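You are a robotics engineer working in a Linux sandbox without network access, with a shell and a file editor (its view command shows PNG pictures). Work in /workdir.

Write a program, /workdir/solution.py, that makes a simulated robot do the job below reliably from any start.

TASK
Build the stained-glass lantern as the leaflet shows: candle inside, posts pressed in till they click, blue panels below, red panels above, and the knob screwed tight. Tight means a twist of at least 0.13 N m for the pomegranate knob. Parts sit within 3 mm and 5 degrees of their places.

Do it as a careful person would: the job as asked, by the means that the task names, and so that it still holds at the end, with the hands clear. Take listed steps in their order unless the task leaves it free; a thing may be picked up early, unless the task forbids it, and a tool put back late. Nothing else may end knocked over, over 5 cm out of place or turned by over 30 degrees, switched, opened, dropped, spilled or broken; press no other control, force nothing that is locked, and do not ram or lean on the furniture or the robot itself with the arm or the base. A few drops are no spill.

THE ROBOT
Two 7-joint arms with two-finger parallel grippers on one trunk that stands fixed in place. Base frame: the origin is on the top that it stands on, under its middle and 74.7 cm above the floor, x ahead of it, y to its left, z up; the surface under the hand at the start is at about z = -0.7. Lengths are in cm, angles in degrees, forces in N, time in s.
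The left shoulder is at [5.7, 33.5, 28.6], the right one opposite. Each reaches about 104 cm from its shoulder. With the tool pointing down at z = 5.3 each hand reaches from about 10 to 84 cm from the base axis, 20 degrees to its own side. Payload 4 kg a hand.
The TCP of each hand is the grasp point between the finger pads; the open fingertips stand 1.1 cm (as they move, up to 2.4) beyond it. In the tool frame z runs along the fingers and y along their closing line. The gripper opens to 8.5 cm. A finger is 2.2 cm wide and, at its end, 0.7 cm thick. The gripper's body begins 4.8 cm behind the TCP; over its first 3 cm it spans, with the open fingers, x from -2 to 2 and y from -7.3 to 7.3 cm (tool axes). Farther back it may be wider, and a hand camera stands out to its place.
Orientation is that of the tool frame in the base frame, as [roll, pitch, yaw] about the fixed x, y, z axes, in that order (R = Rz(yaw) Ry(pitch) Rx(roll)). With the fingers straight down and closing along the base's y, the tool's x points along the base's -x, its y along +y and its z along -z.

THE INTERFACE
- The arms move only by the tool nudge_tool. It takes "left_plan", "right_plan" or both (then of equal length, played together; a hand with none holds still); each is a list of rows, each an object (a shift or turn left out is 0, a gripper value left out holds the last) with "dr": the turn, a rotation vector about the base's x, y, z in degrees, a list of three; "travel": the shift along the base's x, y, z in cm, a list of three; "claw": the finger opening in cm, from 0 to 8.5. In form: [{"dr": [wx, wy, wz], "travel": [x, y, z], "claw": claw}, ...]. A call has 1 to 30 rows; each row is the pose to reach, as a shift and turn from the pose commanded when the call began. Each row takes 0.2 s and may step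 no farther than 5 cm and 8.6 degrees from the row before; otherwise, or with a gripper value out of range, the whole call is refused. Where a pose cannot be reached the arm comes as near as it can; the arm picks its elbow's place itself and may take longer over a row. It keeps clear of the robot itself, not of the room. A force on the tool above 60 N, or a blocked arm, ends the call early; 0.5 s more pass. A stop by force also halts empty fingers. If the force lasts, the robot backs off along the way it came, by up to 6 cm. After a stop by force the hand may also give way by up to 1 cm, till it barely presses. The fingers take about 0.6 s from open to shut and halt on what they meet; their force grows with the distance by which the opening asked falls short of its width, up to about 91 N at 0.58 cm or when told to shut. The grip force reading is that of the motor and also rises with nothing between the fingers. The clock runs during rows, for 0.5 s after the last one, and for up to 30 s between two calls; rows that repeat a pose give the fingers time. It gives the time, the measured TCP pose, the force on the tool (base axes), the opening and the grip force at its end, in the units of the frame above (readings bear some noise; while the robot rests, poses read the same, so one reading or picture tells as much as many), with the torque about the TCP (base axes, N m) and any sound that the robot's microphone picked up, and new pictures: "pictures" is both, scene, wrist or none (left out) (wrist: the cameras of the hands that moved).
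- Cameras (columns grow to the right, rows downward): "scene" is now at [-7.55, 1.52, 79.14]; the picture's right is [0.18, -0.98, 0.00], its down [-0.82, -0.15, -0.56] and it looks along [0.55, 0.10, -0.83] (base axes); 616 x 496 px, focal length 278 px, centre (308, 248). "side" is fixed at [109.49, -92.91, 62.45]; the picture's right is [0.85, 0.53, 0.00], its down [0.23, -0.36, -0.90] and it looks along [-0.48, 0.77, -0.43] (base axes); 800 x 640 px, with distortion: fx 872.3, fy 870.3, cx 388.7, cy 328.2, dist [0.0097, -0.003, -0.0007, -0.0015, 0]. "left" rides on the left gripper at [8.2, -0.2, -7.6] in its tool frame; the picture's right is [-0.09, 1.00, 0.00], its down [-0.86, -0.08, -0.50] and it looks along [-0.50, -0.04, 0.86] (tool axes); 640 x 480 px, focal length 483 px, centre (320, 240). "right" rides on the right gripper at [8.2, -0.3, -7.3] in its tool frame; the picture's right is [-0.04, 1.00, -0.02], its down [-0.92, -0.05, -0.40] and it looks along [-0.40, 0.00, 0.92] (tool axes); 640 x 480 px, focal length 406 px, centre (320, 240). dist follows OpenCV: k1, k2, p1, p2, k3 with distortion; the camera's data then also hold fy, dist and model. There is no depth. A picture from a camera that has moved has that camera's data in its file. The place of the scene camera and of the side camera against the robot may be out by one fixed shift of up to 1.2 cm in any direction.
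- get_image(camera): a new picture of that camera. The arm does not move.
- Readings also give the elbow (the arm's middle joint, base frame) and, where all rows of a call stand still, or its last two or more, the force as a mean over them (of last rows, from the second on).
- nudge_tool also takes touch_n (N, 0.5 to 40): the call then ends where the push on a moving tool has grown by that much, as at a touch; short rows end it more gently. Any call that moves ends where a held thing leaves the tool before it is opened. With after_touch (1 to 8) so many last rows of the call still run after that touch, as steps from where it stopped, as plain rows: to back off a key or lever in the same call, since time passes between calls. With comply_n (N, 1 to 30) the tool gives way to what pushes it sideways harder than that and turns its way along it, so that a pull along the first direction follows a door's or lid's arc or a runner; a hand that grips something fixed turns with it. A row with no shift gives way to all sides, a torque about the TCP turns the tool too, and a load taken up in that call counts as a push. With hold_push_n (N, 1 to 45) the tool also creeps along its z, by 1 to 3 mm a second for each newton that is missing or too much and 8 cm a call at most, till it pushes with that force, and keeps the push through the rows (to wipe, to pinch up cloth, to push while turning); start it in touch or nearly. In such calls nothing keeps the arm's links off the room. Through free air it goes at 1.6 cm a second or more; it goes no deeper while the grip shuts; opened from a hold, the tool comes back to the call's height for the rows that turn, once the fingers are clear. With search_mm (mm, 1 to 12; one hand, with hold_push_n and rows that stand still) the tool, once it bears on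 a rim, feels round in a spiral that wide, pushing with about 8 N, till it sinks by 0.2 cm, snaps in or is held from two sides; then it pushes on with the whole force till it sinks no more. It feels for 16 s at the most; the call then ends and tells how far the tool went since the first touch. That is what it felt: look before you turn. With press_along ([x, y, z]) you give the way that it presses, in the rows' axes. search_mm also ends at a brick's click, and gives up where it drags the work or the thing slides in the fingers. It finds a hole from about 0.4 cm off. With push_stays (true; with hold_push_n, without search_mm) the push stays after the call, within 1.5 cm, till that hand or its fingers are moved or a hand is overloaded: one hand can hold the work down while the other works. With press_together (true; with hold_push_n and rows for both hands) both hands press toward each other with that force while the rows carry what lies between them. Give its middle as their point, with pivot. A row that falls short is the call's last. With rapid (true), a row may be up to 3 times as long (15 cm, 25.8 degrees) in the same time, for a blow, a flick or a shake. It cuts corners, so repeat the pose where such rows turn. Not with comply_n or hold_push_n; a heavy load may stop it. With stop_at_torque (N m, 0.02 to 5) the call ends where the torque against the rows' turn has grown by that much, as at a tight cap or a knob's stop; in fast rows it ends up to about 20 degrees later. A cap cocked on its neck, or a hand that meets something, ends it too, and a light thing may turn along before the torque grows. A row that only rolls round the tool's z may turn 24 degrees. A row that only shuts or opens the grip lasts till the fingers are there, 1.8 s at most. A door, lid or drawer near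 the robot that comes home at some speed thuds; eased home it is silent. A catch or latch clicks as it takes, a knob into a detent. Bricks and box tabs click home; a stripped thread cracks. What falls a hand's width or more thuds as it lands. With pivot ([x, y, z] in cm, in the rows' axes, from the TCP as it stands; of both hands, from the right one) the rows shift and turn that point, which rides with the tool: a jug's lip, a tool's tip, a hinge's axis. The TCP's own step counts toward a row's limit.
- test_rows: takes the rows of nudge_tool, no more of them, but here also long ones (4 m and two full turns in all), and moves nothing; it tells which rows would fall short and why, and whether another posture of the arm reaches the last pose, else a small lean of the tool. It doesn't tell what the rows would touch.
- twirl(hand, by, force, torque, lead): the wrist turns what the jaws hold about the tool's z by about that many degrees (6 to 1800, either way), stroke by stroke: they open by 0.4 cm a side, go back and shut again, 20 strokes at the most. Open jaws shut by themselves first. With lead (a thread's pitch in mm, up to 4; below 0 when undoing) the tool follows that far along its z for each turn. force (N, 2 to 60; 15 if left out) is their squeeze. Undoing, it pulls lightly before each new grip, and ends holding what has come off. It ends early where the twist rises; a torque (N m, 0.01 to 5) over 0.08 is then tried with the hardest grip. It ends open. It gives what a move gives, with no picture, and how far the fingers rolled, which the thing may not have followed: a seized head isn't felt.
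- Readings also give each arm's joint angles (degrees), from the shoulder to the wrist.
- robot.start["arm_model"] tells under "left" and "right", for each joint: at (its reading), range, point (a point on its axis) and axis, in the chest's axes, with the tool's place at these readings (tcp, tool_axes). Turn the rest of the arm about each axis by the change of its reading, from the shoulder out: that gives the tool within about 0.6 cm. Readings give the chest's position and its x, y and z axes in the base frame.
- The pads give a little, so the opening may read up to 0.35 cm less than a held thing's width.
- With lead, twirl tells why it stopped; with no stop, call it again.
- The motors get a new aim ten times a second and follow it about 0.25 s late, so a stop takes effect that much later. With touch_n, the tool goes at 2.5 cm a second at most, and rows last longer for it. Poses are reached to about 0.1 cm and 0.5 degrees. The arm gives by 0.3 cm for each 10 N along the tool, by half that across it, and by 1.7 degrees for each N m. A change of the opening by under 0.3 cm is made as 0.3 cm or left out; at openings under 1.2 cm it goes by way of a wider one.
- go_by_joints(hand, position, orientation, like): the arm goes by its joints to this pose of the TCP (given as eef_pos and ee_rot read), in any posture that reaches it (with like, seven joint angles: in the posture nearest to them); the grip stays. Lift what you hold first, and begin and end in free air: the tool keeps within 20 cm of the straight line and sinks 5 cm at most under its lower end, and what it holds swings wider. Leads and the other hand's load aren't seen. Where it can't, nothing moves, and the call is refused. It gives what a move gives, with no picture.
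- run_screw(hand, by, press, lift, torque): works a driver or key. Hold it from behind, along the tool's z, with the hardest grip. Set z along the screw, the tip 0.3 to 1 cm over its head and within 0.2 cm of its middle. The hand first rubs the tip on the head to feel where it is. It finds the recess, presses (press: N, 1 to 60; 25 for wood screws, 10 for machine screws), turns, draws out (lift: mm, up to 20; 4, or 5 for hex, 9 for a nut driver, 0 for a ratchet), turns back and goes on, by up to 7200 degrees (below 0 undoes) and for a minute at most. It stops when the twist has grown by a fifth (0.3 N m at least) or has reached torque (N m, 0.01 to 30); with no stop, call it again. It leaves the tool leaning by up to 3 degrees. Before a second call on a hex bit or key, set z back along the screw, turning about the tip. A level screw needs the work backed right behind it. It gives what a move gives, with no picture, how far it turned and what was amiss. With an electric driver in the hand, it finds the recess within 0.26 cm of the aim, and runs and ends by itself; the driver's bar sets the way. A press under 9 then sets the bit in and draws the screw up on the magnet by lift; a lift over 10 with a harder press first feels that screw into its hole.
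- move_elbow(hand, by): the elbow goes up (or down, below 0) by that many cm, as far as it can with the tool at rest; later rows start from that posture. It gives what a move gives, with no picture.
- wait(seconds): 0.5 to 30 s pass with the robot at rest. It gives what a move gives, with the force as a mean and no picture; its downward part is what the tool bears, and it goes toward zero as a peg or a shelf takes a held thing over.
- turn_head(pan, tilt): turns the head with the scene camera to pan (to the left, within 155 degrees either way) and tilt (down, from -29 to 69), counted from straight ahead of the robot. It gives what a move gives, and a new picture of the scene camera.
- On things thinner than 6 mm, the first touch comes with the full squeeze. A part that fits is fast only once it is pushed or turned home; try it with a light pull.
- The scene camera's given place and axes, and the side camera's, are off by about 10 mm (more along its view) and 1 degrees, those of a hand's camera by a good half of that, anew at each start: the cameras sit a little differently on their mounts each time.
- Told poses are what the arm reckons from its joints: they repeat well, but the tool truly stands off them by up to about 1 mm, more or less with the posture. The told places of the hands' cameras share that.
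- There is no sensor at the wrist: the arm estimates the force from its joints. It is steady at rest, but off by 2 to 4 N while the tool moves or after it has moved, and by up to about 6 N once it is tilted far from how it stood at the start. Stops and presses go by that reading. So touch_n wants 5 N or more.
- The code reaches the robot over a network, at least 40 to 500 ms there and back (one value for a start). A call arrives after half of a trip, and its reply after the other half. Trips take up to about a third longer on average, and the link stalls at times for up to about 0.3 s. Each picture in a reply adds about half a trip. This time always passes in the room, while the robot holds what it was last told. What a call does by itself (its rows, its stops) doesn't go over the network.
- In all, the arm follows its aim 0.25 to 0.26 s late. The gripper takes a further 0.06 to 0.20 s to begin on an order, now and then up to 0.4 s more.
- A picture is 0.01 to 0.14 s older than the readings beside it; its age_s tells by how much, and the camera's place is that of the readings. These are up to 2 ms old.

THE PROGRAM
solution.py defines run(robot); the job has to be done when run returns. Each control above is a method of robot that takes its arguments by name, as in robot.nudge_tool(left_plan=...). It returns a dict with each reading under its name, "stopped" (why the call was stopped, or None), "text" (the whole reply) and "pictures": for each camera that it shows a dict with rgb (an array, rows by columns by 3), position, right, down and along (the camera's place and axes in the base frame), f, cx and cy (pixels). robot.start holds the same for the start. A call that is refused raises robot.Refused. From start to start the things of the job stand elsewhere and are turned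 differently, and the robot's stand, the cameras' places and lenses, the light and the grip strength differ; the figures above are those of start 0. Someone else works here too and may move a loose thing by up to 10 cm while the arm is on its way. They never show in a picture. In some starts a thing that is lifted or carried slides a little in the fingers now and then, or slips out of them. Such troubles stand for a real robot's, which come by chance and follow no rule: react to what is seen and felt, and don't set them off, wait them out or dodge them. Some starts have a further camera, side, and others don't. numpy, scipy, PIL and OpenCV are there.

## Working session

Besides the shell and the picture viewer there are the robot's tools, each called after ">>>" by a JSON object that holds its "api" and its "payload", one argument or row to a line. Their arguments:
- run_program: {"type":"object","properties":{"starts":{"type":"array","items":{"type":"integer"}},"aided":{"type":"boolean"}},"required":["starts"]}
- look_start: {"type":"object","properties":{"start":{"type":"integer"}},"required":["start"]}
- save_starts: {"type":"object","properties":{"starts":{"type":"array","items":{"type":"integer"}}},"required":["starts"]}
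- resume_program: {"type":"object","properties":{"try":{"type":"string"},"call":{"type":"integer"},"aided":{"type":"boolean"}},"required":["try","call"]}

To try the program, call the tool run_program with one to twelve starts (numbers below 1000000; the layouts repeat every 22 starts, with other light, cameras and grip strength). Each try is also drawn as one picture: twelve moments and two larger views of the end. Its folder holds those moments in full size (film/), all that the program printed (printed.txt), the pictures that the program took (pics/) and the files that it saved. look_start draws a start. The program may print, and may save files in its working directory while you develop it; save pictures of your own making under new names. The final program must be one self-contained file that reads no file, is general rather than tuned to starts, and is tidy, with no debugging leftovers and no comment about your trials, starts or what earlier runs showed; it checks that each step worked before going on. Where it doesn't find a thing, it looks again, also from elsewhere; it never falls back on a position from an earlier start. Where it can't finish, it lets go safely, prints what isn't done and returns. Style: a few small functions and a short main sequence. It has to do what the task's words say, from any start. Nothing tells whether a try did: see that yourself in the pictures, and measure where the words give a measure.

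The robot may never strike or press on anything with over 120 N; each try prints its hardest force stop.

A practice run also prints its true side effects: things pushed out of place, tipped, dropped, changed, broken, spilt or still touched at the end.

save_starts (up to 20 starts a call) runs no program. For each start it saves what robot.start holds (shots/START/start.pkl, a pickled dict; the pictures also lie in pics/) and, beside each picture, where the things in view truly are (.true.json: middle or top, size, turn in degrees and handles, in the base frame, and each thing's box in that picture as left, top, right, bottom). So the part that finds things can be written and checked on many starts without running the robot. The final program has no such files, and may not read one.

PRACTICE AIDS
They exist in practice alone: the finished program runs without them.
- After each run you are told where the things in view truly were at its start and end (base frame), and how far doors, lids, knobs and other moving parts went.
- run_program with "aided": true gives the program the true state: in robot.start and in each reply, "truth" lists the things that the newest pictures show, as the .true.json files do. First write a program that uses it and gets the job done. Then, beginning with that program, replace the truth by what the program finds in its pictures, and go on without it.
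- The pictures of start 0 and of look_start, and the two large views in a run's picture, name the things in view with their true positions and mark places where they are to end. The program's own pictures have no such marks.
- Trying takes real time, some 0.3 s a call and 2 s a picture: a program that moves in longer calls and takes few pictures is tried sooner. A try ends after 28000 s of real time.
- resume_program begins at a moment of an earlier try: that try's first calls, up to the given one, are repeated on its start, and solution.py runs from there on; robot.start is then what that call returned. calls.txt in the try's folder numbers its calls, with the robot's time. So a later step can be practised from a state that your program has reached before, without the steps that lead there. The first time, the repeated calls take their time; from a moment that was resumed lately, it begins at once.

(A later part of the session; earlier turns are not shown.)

```bash
cd /workdir && wc -l src/*.py dev/hooks.py && cat src/70_job.py
```

```text
   80 src/10_geometry.py
  144 src/20_shapes.py
  148 src/25_parts.py
  105 src/30_vision.py
  116 src/35_find.py
   32 src/37_heights.py
  148 src/40_arm.py
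   72 src/45_calibrate.py
  221 src/50_table.py
  206 src/60_plan.py
  341 src/70_job.py
  113 dev/hooks.py
 1726 total
# ---------------------------------------------------------------- the job

SEARCH = np.vstack([np.zeros((2, 3)), ring(0.12, 0, n=4), rect(0.13, 0.13, 0), ring(0.28, 0, n=4)])
PUSHES = {"candle": (15, 28, 40), "post": (18, 28, 40, 40), "frame": (15, 28), "roof": (15, 28), "knob": ()}
LEAD = 0.125  # the pitch of the knob's thread
TIGHT = 0.2  # N m that must be felt on the knob; this leaves room for the reading's error
PATIENCE = 15  # mishaps after which the job is given up


class Builder:
    """Both arms at work."""

    def __init__(self, robot):
        self.robot, self.arms = robot, [Arm(robot, "left"), Arm(robot, "right")]
        for arm in self.arms:
            arm.unwind()
        (left, right), bases, sizes = zip(*map(calibrate, self.arms))
        self.table = Table(placed(bases[0], np.mean(bases, 0)[:3, 3]), np.mean(sizes), self.arms)
        self.table.take_stock(left, right)
        self.spot, self.shifts = self.table.base, cycle((5, 0, -3))

    def nearest_first(self, T):
        return sorted(self.arms, key=lambda arm: norm(T[:3, 3] - arm.shoulder))

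    def park(self, but=None):
        for arm in self.arms:
            if arm is not but and not arm.held and not near(arm.pose, arm.home, 1, 5):
                arm.travel(arm.home, self.table.heights())

    def go(self, arm, T, claw=None):
        self.park(but=arm)
        arm.travel(T, self.table.heights(), claw)

    # looking

    def views_from(self, arm, choices):
        """One picture for each list of tool poses, from the first of them that the hand can take."""
        views, heights, hand = [], self.table.heights(), hand_points(8.5)
        for poses in choices:
            for T in poses:
                clear = arm.reaches(T) and heights.gap(heights.roomy, apply(T, hand)) > 0.9
                if clear and arm.route(arm.pose, T, heights, 8.5, None):
                    self.go(arm, T, 8.5)
                    views.append(arm.look())
                    break
        return views

    def close_views(self, part, hold):
        """Pictures from both sides of a hold, if possible from where nothing hides the part."""
        ways = list(product(((7, 0), (4.5, 0), (2, 0), (2, -15), (0, -25), (-2, -15)), (8, 12, 16)))
        sides = ([hold.tool @ pose((0, side * y, -back), (side * roll, 0, 0)) for (y, roll), back in ways] for side in (1, -1))
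        return self.views_from(hold.arm, [sorted(poses, key=lambda T: self.table.hidden(part, T @ hold.arm.mount)) for poses in sides])

    def inspect(self, part, hold):
        """Sees from close by exactly where a part is."""
        views = self.close_views(part, hold)
        for _ in range(3):
            seen, score = self.table.refit(part, views, part.poses_nearby(), (8, 6, 4, 3, 2))
            if score < (0.36 if part.kind.name in ROUND_PARTS else 0.47):
                self.table.loose.remove(part)
                raise Trouble(f"the {part.kind.name} is not where it was")
            part.pose = seen.pose

    def sight(self, arm, T):
        """Sees, from two places near T, how the part sits in the hand and where the lantern stands."""
        held, views = arm.held, [arm.look_from(pose(aside) @ T) for aside in ((0.7, 0.8, 1.5), (0, 0, 0))]
        held.pose = slip(held, views) @ held.pose
        hidden = fingers(arm.width) + [apply(held.pose, piece) for piece in held.kind.shape.pieces]
        if self.table.refit_lantern([view.mask_out(hidden) for view in views]) <= SEEN:
            raise Trouble("the lantern is not where it was")

    def examine(self, holder, viewer, tool):
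        """Sees from behind this tool pose where the part in the other hand is."""
        held, afar = holder.held, tool @ pose(-15 * UP)
        self.go(viewer, afar, 8.5)
        T, score = seen_in_hand(holder, [viewer.look_from(afar @ pose((0, y, 0))) for y in (4, -4)])
        viewer.move(afar)
        before, now = held.pose, squared(held.pose, inv(holder.pose) @ T)
        if score > 0.4 and not near(before, now, 0.3, 1.5):
            held.pose = now
        if score <= 0.4 or not near(before, now, 2.5, 12):
            raise Trouble(f"the {held.kind.name} sits askew in the hand")
        return T

    def show(self, holder):
        """Holds a part out for the other hand to look at it from the side."""
        viewer = next(arm for arm in self.arms if arm is not holder)
        out, facing = (pose(MEETING, (-45 * arm.side, 0, 0)) @ yawed(180) @ DOWN for arm in (holder, viewer))
        holder.move(raised(holder.pose, 3), 1)
        self.go(holder, out @ pose(-holder.held.middle))
        self.examine(holder, viewer, facing @ pose(-3 * UP))

    def check_seat(self, part, hold, short):
        """Sees that a part which was let go is in its place. Short is how far above it the hand felt it stop."""
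        views = self.close_views(part, hold)
        self.table.refit_lantern(views, added=[Thing(part.kind, self.table.fastened)])  # a push may have shifted it
        seat = self.table.base @ self.table.fastened
        T, score = fit(self.table.screened(part, seat), seat, views, (.03, .03, .3, .5, .5, .3))
        proud = apply(T - seat, part.kind.shape.points)[:, 2].max()
        if score < 0.3 or proud > (0.28 if short > 0.28 else 0.5):
            raise Trouble(f"the {part.kind.name} does not sit in its place")
        self.table.build_in(part, seat)

    def views_around(self, arm):
        overhead = [arm.over(z * UP, 180 + twist) for z, twist in product((30, 36, 42), (0, 60, -60))]
        return self.views_from(arm, [pose((*self.spot[:2, 3], 0), lean) @ overhead for lean in ring(18, 0, n=6)])

    def look_again(self):
        """Looks at the half of the table where a mishap was and at its place from all round; if need be, at the other half."""
        views = []
        for arm, standards in zip(self.nearest_first(self.spot), [(CERTAIN, SURE, SURE), (CERTAIN, LIKELY, DOUBTFUL)]):
            self.park()
            arm.unwind()
            views += survey(arm, next(self.shifts))
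            arm.unwind()
            if found := self.table.find_lantern(views):
                views += self.views_around(arm)
                self.table.review(views, standards)
                if all(self.table.missing(kind) <= 0 for kind in self.table.to_do()):
                    break
        if not found:
            raise Trouble("the lantern is not found")
        if len(self.table.built) == 1 and remoteness(self.arms, self.table.base) > REACH + 1:
            self.table.loose.append(Thing(self.table.built.pop().kind, self.table.base))

    # handling

    def grasp(self, hold, part):
        """Closes in and grips. To hold a panel by its edges, the fingertips have to bear on what it lies on."""
        arm, grasp, kind = hold.arm, hold.grasp, part.kind
        by_edges = grasp.width > 6
        arm.move(hold.tool @ pose(0.45 * by_edges * UP), 0.3 if by_edges else 0.5, touch_n=7)
        if (inv(hold.tool) @ arm.pose)[2, 3] < -0.25 or not near(arm.pose, hold.tool, 0.7, 2):
            raise Trouble(f"the hand met something on its way to the {kind.name}")
        if by_edges:
            arm.grip(grasp.width - 0.15)
        arm.grip(max(grasp.width - 0.7, 0))  # no farther, so that fingers which miss do not sweep things along
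        if abs(arm.width - grasp.width) > 0.3 or arm.reply[arm.name + "_gripper_force"] < 10:
            raise Trouble(f"the hand missed the {kind.name}")
        arm.grip(0)
        arm.held = Thing(kind, squared(inv(grasp.pose), inv(arm.pose) @ placed(hold.pose, part.pose[:3, 3])))

    def pick(self, part, hold):
        self.go(hold.arm, hold.tool @ BACK, hold.grasp.opening)
        self.grasp(hold, part)
        self.table.loose.remove(part)
        hold.arm.move(raised(hold.arm.pose, 2.5), 0.9)

    def release(self, hold):
        hold.arm.held = None
        hold.arm.grip(hold.grasp.opening)
        hold.arm.move(hold.arm.pose @ BACK, 1.5)

    def hand_over(self, giver, taker):
        self.go(giver.arm, giver.pose @ inv(giver.arm.held.pose))
        taker.pose = self.examine(giver.arm, taker.arm, taker.tool) @ inv(giver.pose) @ taker.pose
        taker.arm.grip(taker.grasp.opening)
        self.grasp(taker, Thing(giver.arm.held.kind, taker.pose))
        self.release(giver)
        giver.arm.move(giver.arm.pose @ BACK @ BACK)

    def set_down(self, part, hold):
        T = hold.pose @ inv(hold.arm.held.pose)
        self.go(hold.arm, raised(T, 2))
        hold.arm.lower(T, 2)
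        self.release(hold)
        self.table.loose.insert(0, Thing(part.kind, hold.pose, part.redness))

    def put_back(self, part, hold):
        """Puts a part down, however it sits in the hand: where it came from, or else on a free place."""
        with suppress(Trouble):
            self.show(hold.arm)
        if hold.arm.held:
            planner = Planner([hold.arm], self.table, part)
            ways = [Hold(hold.arm, replace(hold.grasp, pose=inv(hold.arm.held.pose)), part.pose)]
            for goal in planner.holds(ways, [part.pose]) or planner.holds(ways, self.table.free_places(part)[:60]):
                self.set_down(part, goal)

    def slide(self, part, plan):
        arm, above = plan.start.arm, raised(plan.start.tool, 0.3)
        self.go(arm, above @ BACK, plan.start.grasp.opening)
        arm.move(above, 0.5, touch_n=6)
        if plan.sliding is DRAG:
            arm.lower(raised(above, -1), 1)
        arm.move(pose((plan.goal.pose - part.pose)[:3, 3] * [1, 1, 0]) @ arm.pose, 0.25, **plan.sliding)
        arm.move(arm.pose @ BACK, 1.5)
        part.pose = plan.goal.pose

    def press(self, arm, T):
        """Pushes the held part toward T with growing force till it is home; gives the height left."""
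        name = arm.held.kind.name
        for force in PUSHES.get(name, (12,)):
            if "snap" in arm.heard or name != "post" and (arm.pose - T)[2, 3] < 0.15:
                break
            arm.move(raised(arm.pose, -3.4), 0.15, touch_n=force)
        return (arm.pose - T)[2, 3]

    def insert(self, hold):
        """Lowers the part into its seat, trying a little to the side where it meets a rim; gives the height left."""
        arm, kind, seat = hold.arm, hold.arm.held.kind, inv(self.table.base) @ hold.pose
        inside = min(1.2, kind.entry - 0.35)

        def tool(aside=(0, 0, 0)):
            return hold.pose @ pose(aside) @ inv(arm.held.pose)

        for aside in SEARCH:
            self.go(arm, raised(tool(), kind.entry + 2 * HOVER))
            self.sight(arm, raised(tool(), kind.entry + HOVER))
            hold.pose, arm.heard = self.table.base @ seat, ""
            arm.move(raised(tool(aside), kind.entry + 0.7))
            short = arm.lower(tool(aside), kind.entry + 0.7)
            if short < (kind.entry + 0.15 if kind.name == "candle" else inside):  # it may be tight from the very mouth
                short = self.press(arm, tool(aside))
            if short < inside and (kind.name != "post" or "snap" in arm.heard):
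                return short
            arm.move(raised(tool(aside), kind.entry + HOVER), 1)
            self.show(arm)
        raise Trouble(f"the {kind.name} would not go in")

    def tighten(self, arm):
        """Twists the knob on, a little more each time, and tells whether the torque that it bore was enough."""
        for angle, depth in ((4, 0), (6, 0), (8, 0.1), (10, 0.1)):
            arm.grip(0)
            arm.follow([raised(arm.pose, -depth) @ yawed(min(a, angle)) for a in np.arange(0, angle + 1, 0.4)])
            loaded = arm.torque
            arm.grip(4)
            if loaded - arm.torque > TIGHT:
                return True
        return False

    def screw_knob(self, hold, short):
        """Runs the knob down its thread, setting the hand back on its axis after each turn."""
        arm, T, roll = hold.arm, hold.pose @ inv(hold.arm.held.pose), hold.arm.joints[6]
        arm.held = None
        for _ in range(14):
            arm.read(self.robot.twirl(hand=arm.name, by=360, force=15, lead=10 * LEAD, torque=TIGHT))
            short, stopped = short - LEAD * arm.reply["fingers rolled"] / 360, arm.reply["stopped"]
            if arm.width < 1:
                break
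            arm.roll_to(roll)
            arm.move(raised(T, max(short, -0.1)), 1)
            if (stopped or short < -0.3) and self.tighten(arm):
                return short
        raise Trouble("the knob did not come tight")

    def seat(self, part, hold):
        short = self.insert(hold)
        part.pose = raised(hold.pose, short)
        self.table.loose.append(part)
        if part.kind.name == "knob":
            short = self.screw_knob(hold, short)
        self.table.fastened = inv(self.table.base) @ hold.pose
        self.release(hold)
        self.check_seat(part, hold, short)

    def carry_out(self, part, plan):
        """Follows a plan. After a mishap empty hands draw back, and a part that is still held is put down."""
        if plan.sliding:
            return self.slide(part, plan)
        try:
            self.pick(part, plan.start)
            if plan.meeting:
                self.hand_over(*plan.meeting)
            if plan.seated:
                self.seat(part, plan.goal)
            else:
                self.set_down(part, plan.goal)
        except Trouble:
            self.spot = max(self.arms, key=lambda arm: norm((arm.pose - arm.home)[:3, 3])).pose
            holds = {hold.arm: hold for hold in (plan.goal, plan.start)}.values()
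            for hold in sorted(holds, key=lambda hold: bool(hold.arm.held)):
                if hold.arm.held:
                    self.put_back(part, hold)
                else:
                    self.release(hold)
            raise

    def let_go(self):
        """Lowers whatever is still held onto what is under it."""
        for arm in self.arms:
            if arm.held:
                arm.held = None
                arm.move(raised(arm.pose, self.table.level - arm.pose[2, 3]), 0.5, touch_n=6)
                arm.grip(min(arm.width + 1.5, 8.5))
                arm.move(arm.pose @ BACK, 1.5)

    def next_move(self, parts):
        """A part and a plan: to seat one of these parts, to move one to a better place, or to clear one's neighbour."""
        planner = cache(lambda part: Planner(self.nearest_first(part.pose), self.table, part))
        methods = Planner.to_seat, Planner.to_seat_by_other_hand, Planner.to_better_place, Planner.free
        for method, part in chain(product(methods, parts), zip(cycle([Planner.out_of_the_way]), self.table.neighbours(parts))):
            if plan := method(planner(part)):
                return part, plan
        for part in parts:  # they may have been seen wrongly
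            self.spot = part.pose
            self.table.loose.remove(part)
        raise Trouble(f"no {self.table.to_do()[0].name} is found where a hand can take it")

    def advance(self, kind):
        """Makes one move toward seating a part of this kind."""
        parts = [part for part in self.table.loose if part.kind is kind]
        parts = [part for part in parts if not part.doubtful] or parts
        if kind.name == "base" and parts and remoteness(self.arms, parts[0].pose) < REACH:
            self.table.base = parts[0].pose
            return self.table.build_in(parts[0], parts[0].pose)
        part, plan = self.next_move(parts)
        for arm in self.arms:
            if abs(arm.joints[2]) > 50:  # the upper arm winds itself up little by little
                arm.unwind()
        self.spot = part.pose
        self.inspect(part, plan.start)
        self.carry_out(*self.next_move([part] if part in parts else parts))

    def build(self):
        mishaps, unsure = 0, False
        for _ in range(80):
            try:
                if unsure:
                    self.look_again()
                if not self.table.to_do() or mishaps > PATIENCE:
                    break
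                self.advance(self.table.to_do()[0])
                unsure = False
            except (Trouble, self.robot.Refused) as trouble:
                print("Looking again:", trouble)
                mishaps, unsure = mishaps + 1, mishaps < PATIENCE
                self.let_go()


def run(robot):
    builder = None
    try:
        builder = Builder(robot)
        builder.build()
        builder.park()
    except (Trouble, robot.Refused) as trouble:
        print("Stopped:", trouble)
    undone = [kind.name for kind in builder.table.to_do()] if builder else STEPS
    print("Not done: " + ", ".join(undone) if undone else "The lantern is built.")
```

```bash
cd /workdir && cat src/60_plan.py src/50_table.py
```

```text
# ---------------------------------------------------------------- planning a move

HOVER = 1.5  # how far above its seat's mouth a part is lined up
REACH = 60  # the greatest remoteness at which the lantern can be built
INLAND = (64, 52)  # how far ahead and aside a part can be slid without nearing the table's edge
DRAG, SHOVE = dict(hold_push_n=6, press_along=[0, 0, -1]), dict(touch_n=8)  # two ways of sliding a part
MEETING = (44, 0, 32)  # where one hand shows or gives a part to the other
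BACK = pose(-5 * UP)  # from a grasp to where its approach begins


@dataclass
class Hold:
    """An arm holding a part that is at this pose, and how awkward that is."""
    arm: Arm
    grasp: Grasp
    pose: np.ndarray
    cost: float = 0.0

    @property
    def tool(self):
        return self.pose @ self.grasp.pose


@dataclass
class Plan:
    """Where a part is taken and where it is put, and on the way perhaps given and taken over."""
    start: Hold
    goal: Hold
    seated: bool = False
    meeting: tuple = ()
    sliding: dict = None


def strain(arm, T, hand, heights):
    """How awkward a tool pose is; infinite where it is out of reach or the hand would touch something."""
    if not all(arm.reaches(P) and heights.gap(heights.close, apply(P, hand)) > 0.02 for P in (T, T @ BACK)):
        return np.inf
    cramped = heights.gap(heights.roomy, apply(T, hand)) < 0.02
    return (arm.angles(T)[2] / 100) ** 2 + cramped + sum(not arm.reaches(raised(T, h), 1) for h in (0, 15))


def remoteness(arms, T):
    """How far a place is from the shoulders. The left arm's parts allow its hand to lean, so it reaches farther."""
    return max(norm((T[:3, 3] - arm.shoulder)[:2]) - 10 * (arm.name == "left") for arm in arms)


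class Planner:
    """Finds the next move for one part."""

    def __init__(self, arms, table, part):
        self.arms, self.table, self.part, self.kind, self.heights = arms, table, part, part.kind, table.heights(part)
        self.ways = [Hold(arm, grasp, part.pose, grasp.cost + 2 * i)
                     for i, arm in enumerate(arms) for grasp in self.kind.grasps]
        self.picks = self.holds(self.ways, [part.pose])
        if not self.picks and self.kind.name == "rail":  # a rail also turns to meet pads that come a little askew
            self.picks = self.holds(self.ways, [raised(part.pose, 0.25) @ pose(turn=(a, 0, 0)) for a in (10, -10)])
        self.takers = [way for way in self.ways if self.picks and self.kind.name in RIGHT_PARTS
                       and way.grasp.opening > way.grasp.width + 1]

    def holds(self, ways, poses, turns=()):
        """Those of the ways that can hold the part at one of the poses, the easiest first."""
        found = []
        for way in ways:
            options = [(P, strain(way.arm, P @ way.grasp.pose, way.grasp.hand, self.heights) + 3 * i / len(poses))
                       for i, T in enumerate(poses) for P in T @ (turns or self.kind.turns) if (P @ way.grasp.pose)[2, 2] < -0.5]
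            T, cost = min(options, key=last, default=(None, np.inf))
            found.append(Hold(way.arm, way.grasp, T, way.cost + cost))
        return sorted((hold for hold in found if hold.cost < np.inf), key=lambda hold: hold.cost)

    def carries(self, start, goal, seated=False):
        held, height = Thing(self.kind, inv(start.grasp.pose)), HOVER + seated * (self.kind.entry + HOVER)
        return start.arm.route(start.tool, raised(goal.tool, height), self.heights, start.grasp.width, held)

    def seat_holds(self, ways):
        """Holds at the free seat that is farthest away. The knob has to be held along its axis."""
        seats = self.table.free_seats(self.kind) or [self.table.base @ T for T in self.kind.seats]
        seat = max(seats, key=lambda T: norm(T[:3, 3] - self.ways[0].arm.shoulder))
        return self.holds([way for way in ways if self.kind.name != "knob" or way.grasp.pose[2, 2] < -0.999], [seat])

    def to_seat(self):
        if self.kind.name == "base":
            return self.to_building_site()
        for goal in self.seat_holds(self.picks):
            start = next(pick for pick in self.picks if pick.arm is goal.arm and pick.grasp is goal.grasp)
            if self.carries(start, goal, True):
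                return Plan(start, goal, seated=True)

    def to_building_site(self):
        """Takes the base to where both arms can work on it."""
        yaw = heading(self.part.pose[:3, 0])
        places = self.table.free_places(self.part, yaws=yaw + np.array([0, 12, -12, 24, -24]), step=2)
        places = [T for T in places if remoteness(self.arms, T) < REACH - 2]
        return self.to_table(places[:40])

    def to_table(self, places):
        for start in self.picks:
            for goal in self.holds([start], places):
                if self.carries(start, goal):
                    return Plan(start, goal)

    def meeting(self, giver, taker):
        """Two holds in the air, with each hand leaning to its own side and well clear of the other."""
        giver_hand = cKDTree(apply(giver.grasp.pose, giver.grasp.hand))
        for turn in self.kind.turns:
            G = turn @ taker.grasp.pose
            if giver_hand.query(apply(G, taker.grasp.hand), distance_upper_bound=2)[0].min() > 1.2:
                axes = [(0, -hold.arm.side, -1) for hold in (giver, taker)], [giver.grasp.pose[:3, 2], G[:3, 2]]
                R = pose(turn=Rotation.align_vectors(*axes)[0].as_rotvec(degrees=True))
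                for T in (yawed(yaw, MEETING) @ R for yaw in (0, -25, 25)):
                    pair = Hold(giver.arm, giver.grasp, T), Hold(taker.arm, taker.grasp, T @ turn)
                    if all(strain(hold.arm, hold.tool, hold.grasp.hand, self.heights) < 2 for hold in pair):
                        return pair

    def by_other_hand(self, goals, seated):
        """The other hand takes the part over and brings it to one of these goals."""
        for start, goal in sorted(product(self.picks, goals), key=lambda pair: pair[0].cost + pair[1].cost):
            square = abs(start.grasp.pose[:3, 2] @ goal.grasp.pose[:3, 2]) < 0.5
            if start.arm is not goal.arm and square and (pair := self.meeting(start, goal)):
                if self.carries(start, pair[0]) and self.carries(pair[1], goal, seated):
                    return Plan(start, goal, seated, pair)

    def to_seat_by_other_hand(self):
        return self.by_other_hand(self.seat_holds(self.takers), True)

    def places_for(self, ways, *how):
        """Free places from which the part can be taken in one of these ways."""
        return list(islice((T for T in self.table.free_places(self.part, *how) if self.holds(ways, [T])), 60 * bool(ways)))

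    def to_better_place(self):
        """Stands the part where it can be taken for its seat; failing that, lays it where it can be raised."""
        ways = self.seat_holds(self.ways) if self.picks else []
        standing = self.places_for(ways[:3]) if self.kind.name != "post" else []
        if plan := self.to_table(standing) or self.by_other_hand(self.holds(self.takers, standing[:12]), False):
            return plan
        if self.kind.name in RIGHT_PARTS:
            return self.lay_down()
        slanting = [way for way in ways + self.holds(self.ways, standing[:30]) if -0.8 < way.grasp.pose[2, 2] < -0.6]
        return slanting and self.to_table(self.places_for(slanting[:8], self.kind.falls[0], range(0, 360, 45)))

    def into_the_open(self):
        """Puts a fallen part, as it lies, where there is room round it."""
        turn = swing(self.part.pose[2, :3], UP)
        return self.picks and self.part.fallen and self.to_table(self.table.free_places(self.part, turn, range(0, 360, 45))[:60])

    def lay_down(self):
        return self.to_table(self.table.free_places(self.part, FALLEN, (-120, -90, -60))[:60])

    def slid(self, direction):
        """The poses that a lying part goes through when it is slid along, up to where it would bump into something."""
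        frame, (a, b, c) = self.part.level_box()
        face = np.array(list(product(np.linspace(-a, a, 40), np.linspace(-b, b, 20), [-c])))
        core, limits = face * [1 - 0.4 / a, 1 - 0.4 / b, 1], np.maximum(abs(self.part.middle[:2]) + 0.5, INLAND)
        F = self.part.pose @ frame
        for _ in range(28):
            F = pose(0.5 * direction) @ F
            if self.heights.gap(self.heights.close, apply(F, core)) < -LEDGE or (abs(F[:2, 3]) > limits).any():
                return
            height, normal = self.heights.bed(apply(F, face))
            F = placed(pose(turn=swing(F[:3, 2], normal)) @ F, (*F[:2, 3], height + c))
            yield F @ inv(frame)

    def touches(self):
        """The holds in which both fingertips bear on the flat upper face of a lying part."""
        (frame, (a, b, c)), ways = self.part.level_box(), []
        if self.kind.name in RIGHT_PARTS + ("post",) and c < 2 and (self.part.pose @ frame)[2, 2] > 0.8:
            rows, yaws = ((0, -1, 1), range(0, 360, 30)) if b > 2 else ([0], (90, -90))
            for i, j, yaw, lean in product((0, -1, 1), rows, yaws, range(-45, 46, 15)):
                grasp = Grasp(frame @ yawed(yaw, (0.6 * a * i, 0.5 * b * j, c + 0.85)) @ tool_at(1, lean), 1, 1, 0)
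                ways += [Hold(arm, grasp, self.part.pose, abs(i) + abs(j) + abs(lean) / 15) for arm in self.arms]
        return self.holds(ways, [self.part.pose], [pose()])

    def sweep(self, start, T, way):
        """The plan to move the part to T without lifting it, if the hand has room all the way."""
        if all(self.holds([start], [placed(start.pose, p)], [pose()]) for p in np.linspace(T[:3, 3], start.pose[:3, 3], 6)):
            return Plan(start, Hold(start.arm, start.grasp, T), sliding=way)

    def slide(self):
        """Slides a lying part with the fingertips to a place around which it can be taken, or else to more room."""
        starts, ways, goals = self.touches(), [way for way in self.ways if way.grasp.cost < 5], []
        room, along = self.table.room_for(self.part), heading((self.part.pose @ self.part.level_box()[0])[:3, 0])
        for direction in apply(yawed(along), ring(1, 0, n=16)) if starts else ():
            poses = list(self.slid(direction))
            good = [not self.picks and bool(self.holds(ways, [T])) for T in poses]
            margins = distance_transform_edt([0, *good, 0])[1:-1].clip(0, 4)
            goals += [(T, 5 * margin + room(T) - room(self.part.pose)) for T, margin in zip(poses, margins)]
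        goals = [T for T, gain in sorted(goals, key=last, reverse=True) if gain > 1]
        return next(filter(None, (self.sweep(start, T, DRAG) for T, start in product(goals, starts))), None)

    def shove(self):
        """Pushes a panel that leans on another thing along its length, so that its end comes free."""
        P, plans = self.part.pose, []
        if "panel" in self.kind.name and 0.6 < abs(P[2, 2]) < 0.995:
            for arm, aside, end, yaw in product(self.arms, (0, 0.5, -0.5, 1, -1), (1, -1), (90, -90)):
                F = yawed(heading(end * P[:3, 0]), P[:3, 3])
                tool, T = F @ yawed(yaw, (-4.27 * self.table.size - 2.2, aside, 0.3)) @ tool_at(1, 0), pose(3 * F[:3, 0]) @ P
                if self.heights.gap(self.heights.close, apply(T, self.kind.shape.points * [1, 0, 0.3])) > 0:
                    plans.append(self.sweep(Hold(arm, Grasp(inv(P) @ tool, 1, 1, 0), P), T, SHOVE))
        return next(filter(None, plans), None)

    def free(self):
        return self.into_the_open() or self.slide() or self.shove()

    def out_of_the_way(self):
        return self.to_table(self.table.free_places(self.part)[:60]) or self.lay_down() or self.free()


# ---------------------------------------------------------------- what is on the table

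STEPS = ("base", "candle", "post", "blue panel", "rail", "red panel", "frame", "roof", "knob")
CERTAIN, SURE, LIKELY, DOUBTFUL = 0.7, 0.62, 0.56, 0.5  # how well a part that is looked for has to fit
SEEN = 0.42  # how well the lantern has to fit
LEFT_PARTS, RIGHT_PARTS = ("post", "frame", "roof", "candle", "knob"), ("blue panel", "red panel", "rail")
ROUND_PARTS = ("candle", "knob")


class Table:
    """Where the lantern, the loose parts and the fixtures are."""

    def __init__(self, base, size, arms):
        self.kinds, self.size, self.level, self.base = kit(size), size, base[2, 3], base
        self.loose, self.built = [Thing(self.kinds["base"], base)], []  # built parts have poses in the base's frame
        self.fastened = np.eye(4)  # the seat, in the base's frame, where a part was last pressed or screwed home
        self.fixtures = [Thing(self.kinds["pedestal"], pose((*arm.shoulder[:2], self.level))) for arm in arms]

    def things(self):
        return [Thing(part.kind, self.base @ part.pose) for part in self.built] + self.loose + self.fixtures

    def heights(self, without=None):
        return Heights([thing for thing in self.things() if thing is not without], self.level)

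    def build_in(self, part, seat):
        self.loose.remove(part)
        self.built.append(Thing(part.kind, inv(self.base) @ seat))

    def free_seats(self, kind):
        filled = [part.pose for part in self.built if part.kind is kind]
        return [self.base @ T for T in kind.seats if not any(near(T, P, 1, 360) for P in filled)]

    def to_do(self):
        return [kind for kind in map(self.kinds.get, STEPS) if self.free_seats(kind)]

    def missing(self, kind):
        return len(self.free_seats(kind)) - sum(part.kind is kind for part in self.loose)

    def taken(self, part):
        """Whether something else is at the part's middle."""
        name = part.kind.name
        margin = 0 if name == "knob" or "panel" in name and part.fallen else 0.35
        return any(thing.kind.shape.distance(apply(inv(thing.pose), [part.middle]))[0] < margin
                   or "panel" in name and norm(thing.middle - part.middle) < 1.4 for thing in self.things())

    def neighbours(self, parts):
        """The loose parts, other than posts, that lie close to these, and then those close to them."""
        queue = list(parts)
        for part in queue:
            gaps = {other: part.kind.shape.distance(apply(inv(part.pose), other.points)).min() for other in self.loose}
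            for other in sorted(gaps, key=gaps.get):
                if gaps[other] < 3 and other not in queue and other.kind.name != "post":
                    queue.append(other)
                    yield other

    def resting(self, kind, turn=UPRIGHT, height=0.0):
        T = pose(turn=turn)
        return raised(T, self.level + height * self.size - apply(T, kind.shape.points)[:, 2].min())

    def depths(self, points):
        """How far the points lie under the top of the table or of a board."""
        under = points * [1, 1, 0] + (self.level + BOARD / 2) * UP
        on_board = sum(board.kind.shape.distance(apply(inv(board.pose), under)) < -0.2 for board in self.boards())
        return self.level + BOARD * self.size * on_board - points[:, 2]

    def settled(self, kind, T):
        """A pose that is almost on the table or a board put onto it, and made level if it almost is."""
        axis = max(np.r_[T[:3, :3].T, -T[:3, :3].T], key=last)
        level = placed(pose(turn=swing(axis, UP)) @ T, T[:3, 3]) if axis[2] > 0.999 else T
        depth = self.depths(apply(level, kind.shape.points)).max()
        return raised(level, depth) if -0.15 < depth < 0.6 else T

    def room_for(self, part):
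        """A function that tells how much room the part would have round it at a pose, less a little for the way there."""
        others = cKDTree(np.vstack([thing.points for thing in self.things() if thing is not part and thing not in self.boards()]))
        return lambda T: min(others.query(apply(T, part.kind.shape.skin[::100]))[0].min(), 8) - 0.05 * norm((T - part.pose)[:2, 3])

    def free_places(self, part, turn=UPRIGHT, yaws=(0, 90), step=4):
        """Poses for a part on flat and empty ground, those with the most room round them first."""
        heights, rest, places = self.heights(part), self.resting(part.kind, turn), []
        for x, y, yaw in product(range(26, 59, step), range(-40, 41, step), yaws):
            T = yawed(yaw, (x, y, 0)) @ rest
            cells = heights.cells(apply(T, part.kind.shape.skin[::5]))
            ground = heights.close[cells].min()
            if heights.roomy[cells].max() < min(ground + 0.1, self.level + 1):
                places.append(raised(T, ground - self.level))
        return sorted(places, key=self.room_for(part), reverse=True)

    def screened(self, part, T):
        """A part's shape as its neighbours hide it at this pose."""
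        close = [thing for thing in self.things()
                 if norm((thing.pose - T)[:2, 3]) < (35 if thing in self.fixtures else 9 + thing.middle[2] - self.level)]
        return part.kind.shape.behind([(thing.kind.shape, inv(T) @ thing.pose) for thing in close if thing is not part])

    def hidden(self, part, camera):
        """Whether its neighbours hide much of the part from a camera."""
        eye = apply(inv(part.pose), camera[:3, 3])
        return len(self.screened(part, part.pose).visible(eye)) <= 0.55 * len(part.kind.shape.visible(eye))

    def in_sight(self, part, views):
        """Whether at least two of the views show most of the part, and not all of them edge-on."""
        cameras = [view.camera for view in views if view.shows(part.points) and not self.hidden(part, view.camera)]
        slants = [abs(unit((camera - part.pose)[:3, 3]) @ part.pose[:3, 1]) for camera in cameras]
        return len(cameras) > 1 and ("panel" not in part.kind.name or max(slants) > 0.12)

    def boards(self):
        return [thing for thing in self.fixtures if "board" in thing.kind.name]

    def refit(self, part, views, poses=(), reaches=(5, 4, 3, 2)):
        """A part as the views show it, starting from its own or from these poses, and how well it fits."""
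        fits = []
        for T in poses or [part.pose]:
            doubt = part.kind.doubt if abs(T[2, 2]) > 0.999 else FREE
            for stage in (reaches, [2]):  # what hides the part changes as the fit moves it
                T, score = fit(self.screened(part, self.settled(part.kind, T)), T, views, doubt, stage)
            if part.kind.name in ROUND_PARTS:  # their y axis can be taken as level
                T = T @ yawed(heading(T[2]))
            seen = Thing(part.kind, self.settled(part.kind, T))
            sunk = np.mean(self.depths(seen.points) > 0.3)
            fits.append((seen, score + allowance(seen) - off_colour(seen, views) - 0.3 * sunk))
        return max(fits, key=last)

    def refit_lantern(self, views, poses=(), added=()):
        """Tells how well the views show the lantern, about where it stood or at one of these poses."""
        shape = joined([(part.kind.shape, part.pose) for part in [*self.built, *added]])
        fits = (fit(shape, pose(d) @ T, views, (.5, .5, 0, 0, 0, 2)) for T, d in product([self.base, *poses], NUDGES))
        T, score = max(fits, key=last)
        if score > SEEN:
            self.base = max(T @ QUARTERS, key=lambda T: T[:3, 0] @ self.base[:3, 0])
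        return score

    def find_lantern(self, views):
        """Tells whether the lantern's place is known, after looking for it elsewhere if need be."""
        base = self.kinds["base"]
        if not self.built or sum(view.shows(Thing(base, self.base).points) for view in views) < 2 or self.refit_lantern(views) > SEEN:
            return True
        poses = [T for guess in self.guesses(base, views, [UPRIGHT], [0]) for T in guess.pose @ QUARTERS]
        return self.refit_lantern(views, poses) > 0.8 * SEEN

    def find_fixture(self, name, views, side):
        """Adds a fixture that stands to this side of the base."""
        kind = self.kinds[name]
        poses = candidates(kind.shape, self.resting(kind), views, np.arange(-45, 45, 1.5), 99)
        poses = [T for T in poses if (T - self.base)[:2, 3] @ side > 12][:14]
        fits = [fit(kind.shape, T, views, (1, 2, 0, 0, 0, 1), (30, 20, 12, 8, 5, 3, 2)) for T in poses]
        self.fixtures += [Thing(kind, T) for T, score in sorted(fits, key=last)[-1:] if score > 0.3]

    def guesses(self, kind, views, turns, heights):
        """Parts of this kind wherever the views suggest one, resting in one of these ways."""
        poses, count = [], 50 if kind.name in ("rail", "knob") else 4 * self.missing(kind) + 6
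        for rest in (self.resting(kind, *way) for way in product(turns, heights)):
            radius = norm(apply(rest, kind.shape.points)[:, :2], axis=1).max()
            alike = sum(np.allclose(rest[2], (rest @ turn)[2]) for turn in kind.turns)
            poses += candidates(kind.shape, rest, views, np.arange(0, 360 / alike, 17 / radius), count, kind.name in ("post", "knob"))
        return [Thing(kind, T) for T in poses if abs(T[1, 3]) < 65]

    def find(self, guesses, views, standards=(SURE, DOUBTFUL)):
        """Adds missing parts from the best guesses. Guesses that fall short are shifted, tipped and tried again."""
        def possible(part):
            return self.missing(part.kind) > 0 and not self.taken(part) and self.in_sight(part, views)

        fits = []
        for enough in standards:
            fits += [self.refit(guess, views) for guess in filter(possible, guesses)]
            unsure = []
            for part, score in sorted((found for found in fits if found[1] > 0.2), key=last, reverse=True):
                if score > enough and possible(part):
                    part.redness, part.doubtful = redness(part, views), score < SURE
                    self.loose.append(part)
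                elif len(unsure) < 8 and not any(near(part.pose, other.pose, 1.5, 360) for other in unsure) and possible(part):
                    unsure.append(part)
            guesses = [guess for part in unsure if part.pose[2, 3] < self.level + 6 for guess in part.variations()]

    def sort_panels(self):
        blue, red = self.kinds["blue panel"], self.kinds["red panel"]
        panels = sorted((part for part in self.loose if part.kind in (blue, red)), key=lambda part: part.redness)
        blues = max(sum(part.redness < 0 for part in panels), len(panels) - len(self.free_seats(red)))
        for i, part in enumerate(panels):
            part.kind = blue if i < min(blues, len(self.free_seats(blue))) else red

    def take_stock(self, left, right):
        self.find_fixture("leaflet", left[6:] + right, (-1, 0))
        self.find_fixture("post board", left, (0, 1))
        self.find_fixture("panel board", right, (0, -1))
        for name in LEFT_PARTS + RIGHT_PARTS:
            views, turns = left if name in LEFT_PARTS else right, [UPRIGHT, FALLEN] if name == "rail" else [UPRIGHT]
            self.find(self.guesses(self.kinds[name], views, turns, [BOARD] if name == "post" else [0, BOARD]), views)
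        self.sort_panels()

    def refresh(self, views):
        """Fits the things in sight anew, and forgets the loose parts that are no longer where they were."""
        for board in [board for board in self.boards() if self.in_sight(board, views)]:
            board.pose = fit(board.kind.shape, board.pose, views, (1, 1, 0, 0, 0, 1), (12, 8, 5, 3, 2))[0]
        for part in [part for part in self.loose if self.in_sight(part, views)]:
            seen, score = self.refit(part, views)
            part.pose = seen.pose
            if score < 0.45:
                self.loose.remove(part)

    def search(self, views, standards):
        """Looks for the missing parts: standing, fallen, or left in or on their seats."""
        due = self.to_do()[0]
        guesses = [Thing(due, raised(seat, h)) for seat in self.free_seats(due) for h in np.arange(0, due.entry + 0.3, 0.4)]
        for kind in [kind for kind in self.to_do() if self.missing(kind) > 0]:
            guesses += self.guesses(kind, views, [UPRIGHT], (0, BOARD, 1.7))
            guesses += self.guesses(kind, views, kind.falls[:1], (0, BOARD, 1.2, 1.7, 2.2, 2.7))
        self.find(guesses, views, standards)
        self.sort_panels()

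    def review(self, views, standards):
        """After a mishap, finds the parts again. One that sits right and needs no more force is built."""
        due = self.to_do()[0]
        self.refresh(views)
        self.search(views, standards)
        for part, seat in product(self.loose, self.free_seats(due)):
            fits = any(near(T, seat, 0.28, 2.5) for T in part.pose @ due.turns)
            fast = due.name not in ("post", "knob") or near(self.base @ self.fastened, seat, 1, 360)
            if part.kind is due and due.name != "base" and fits and fast:
                self.build_in(part, seat)
```

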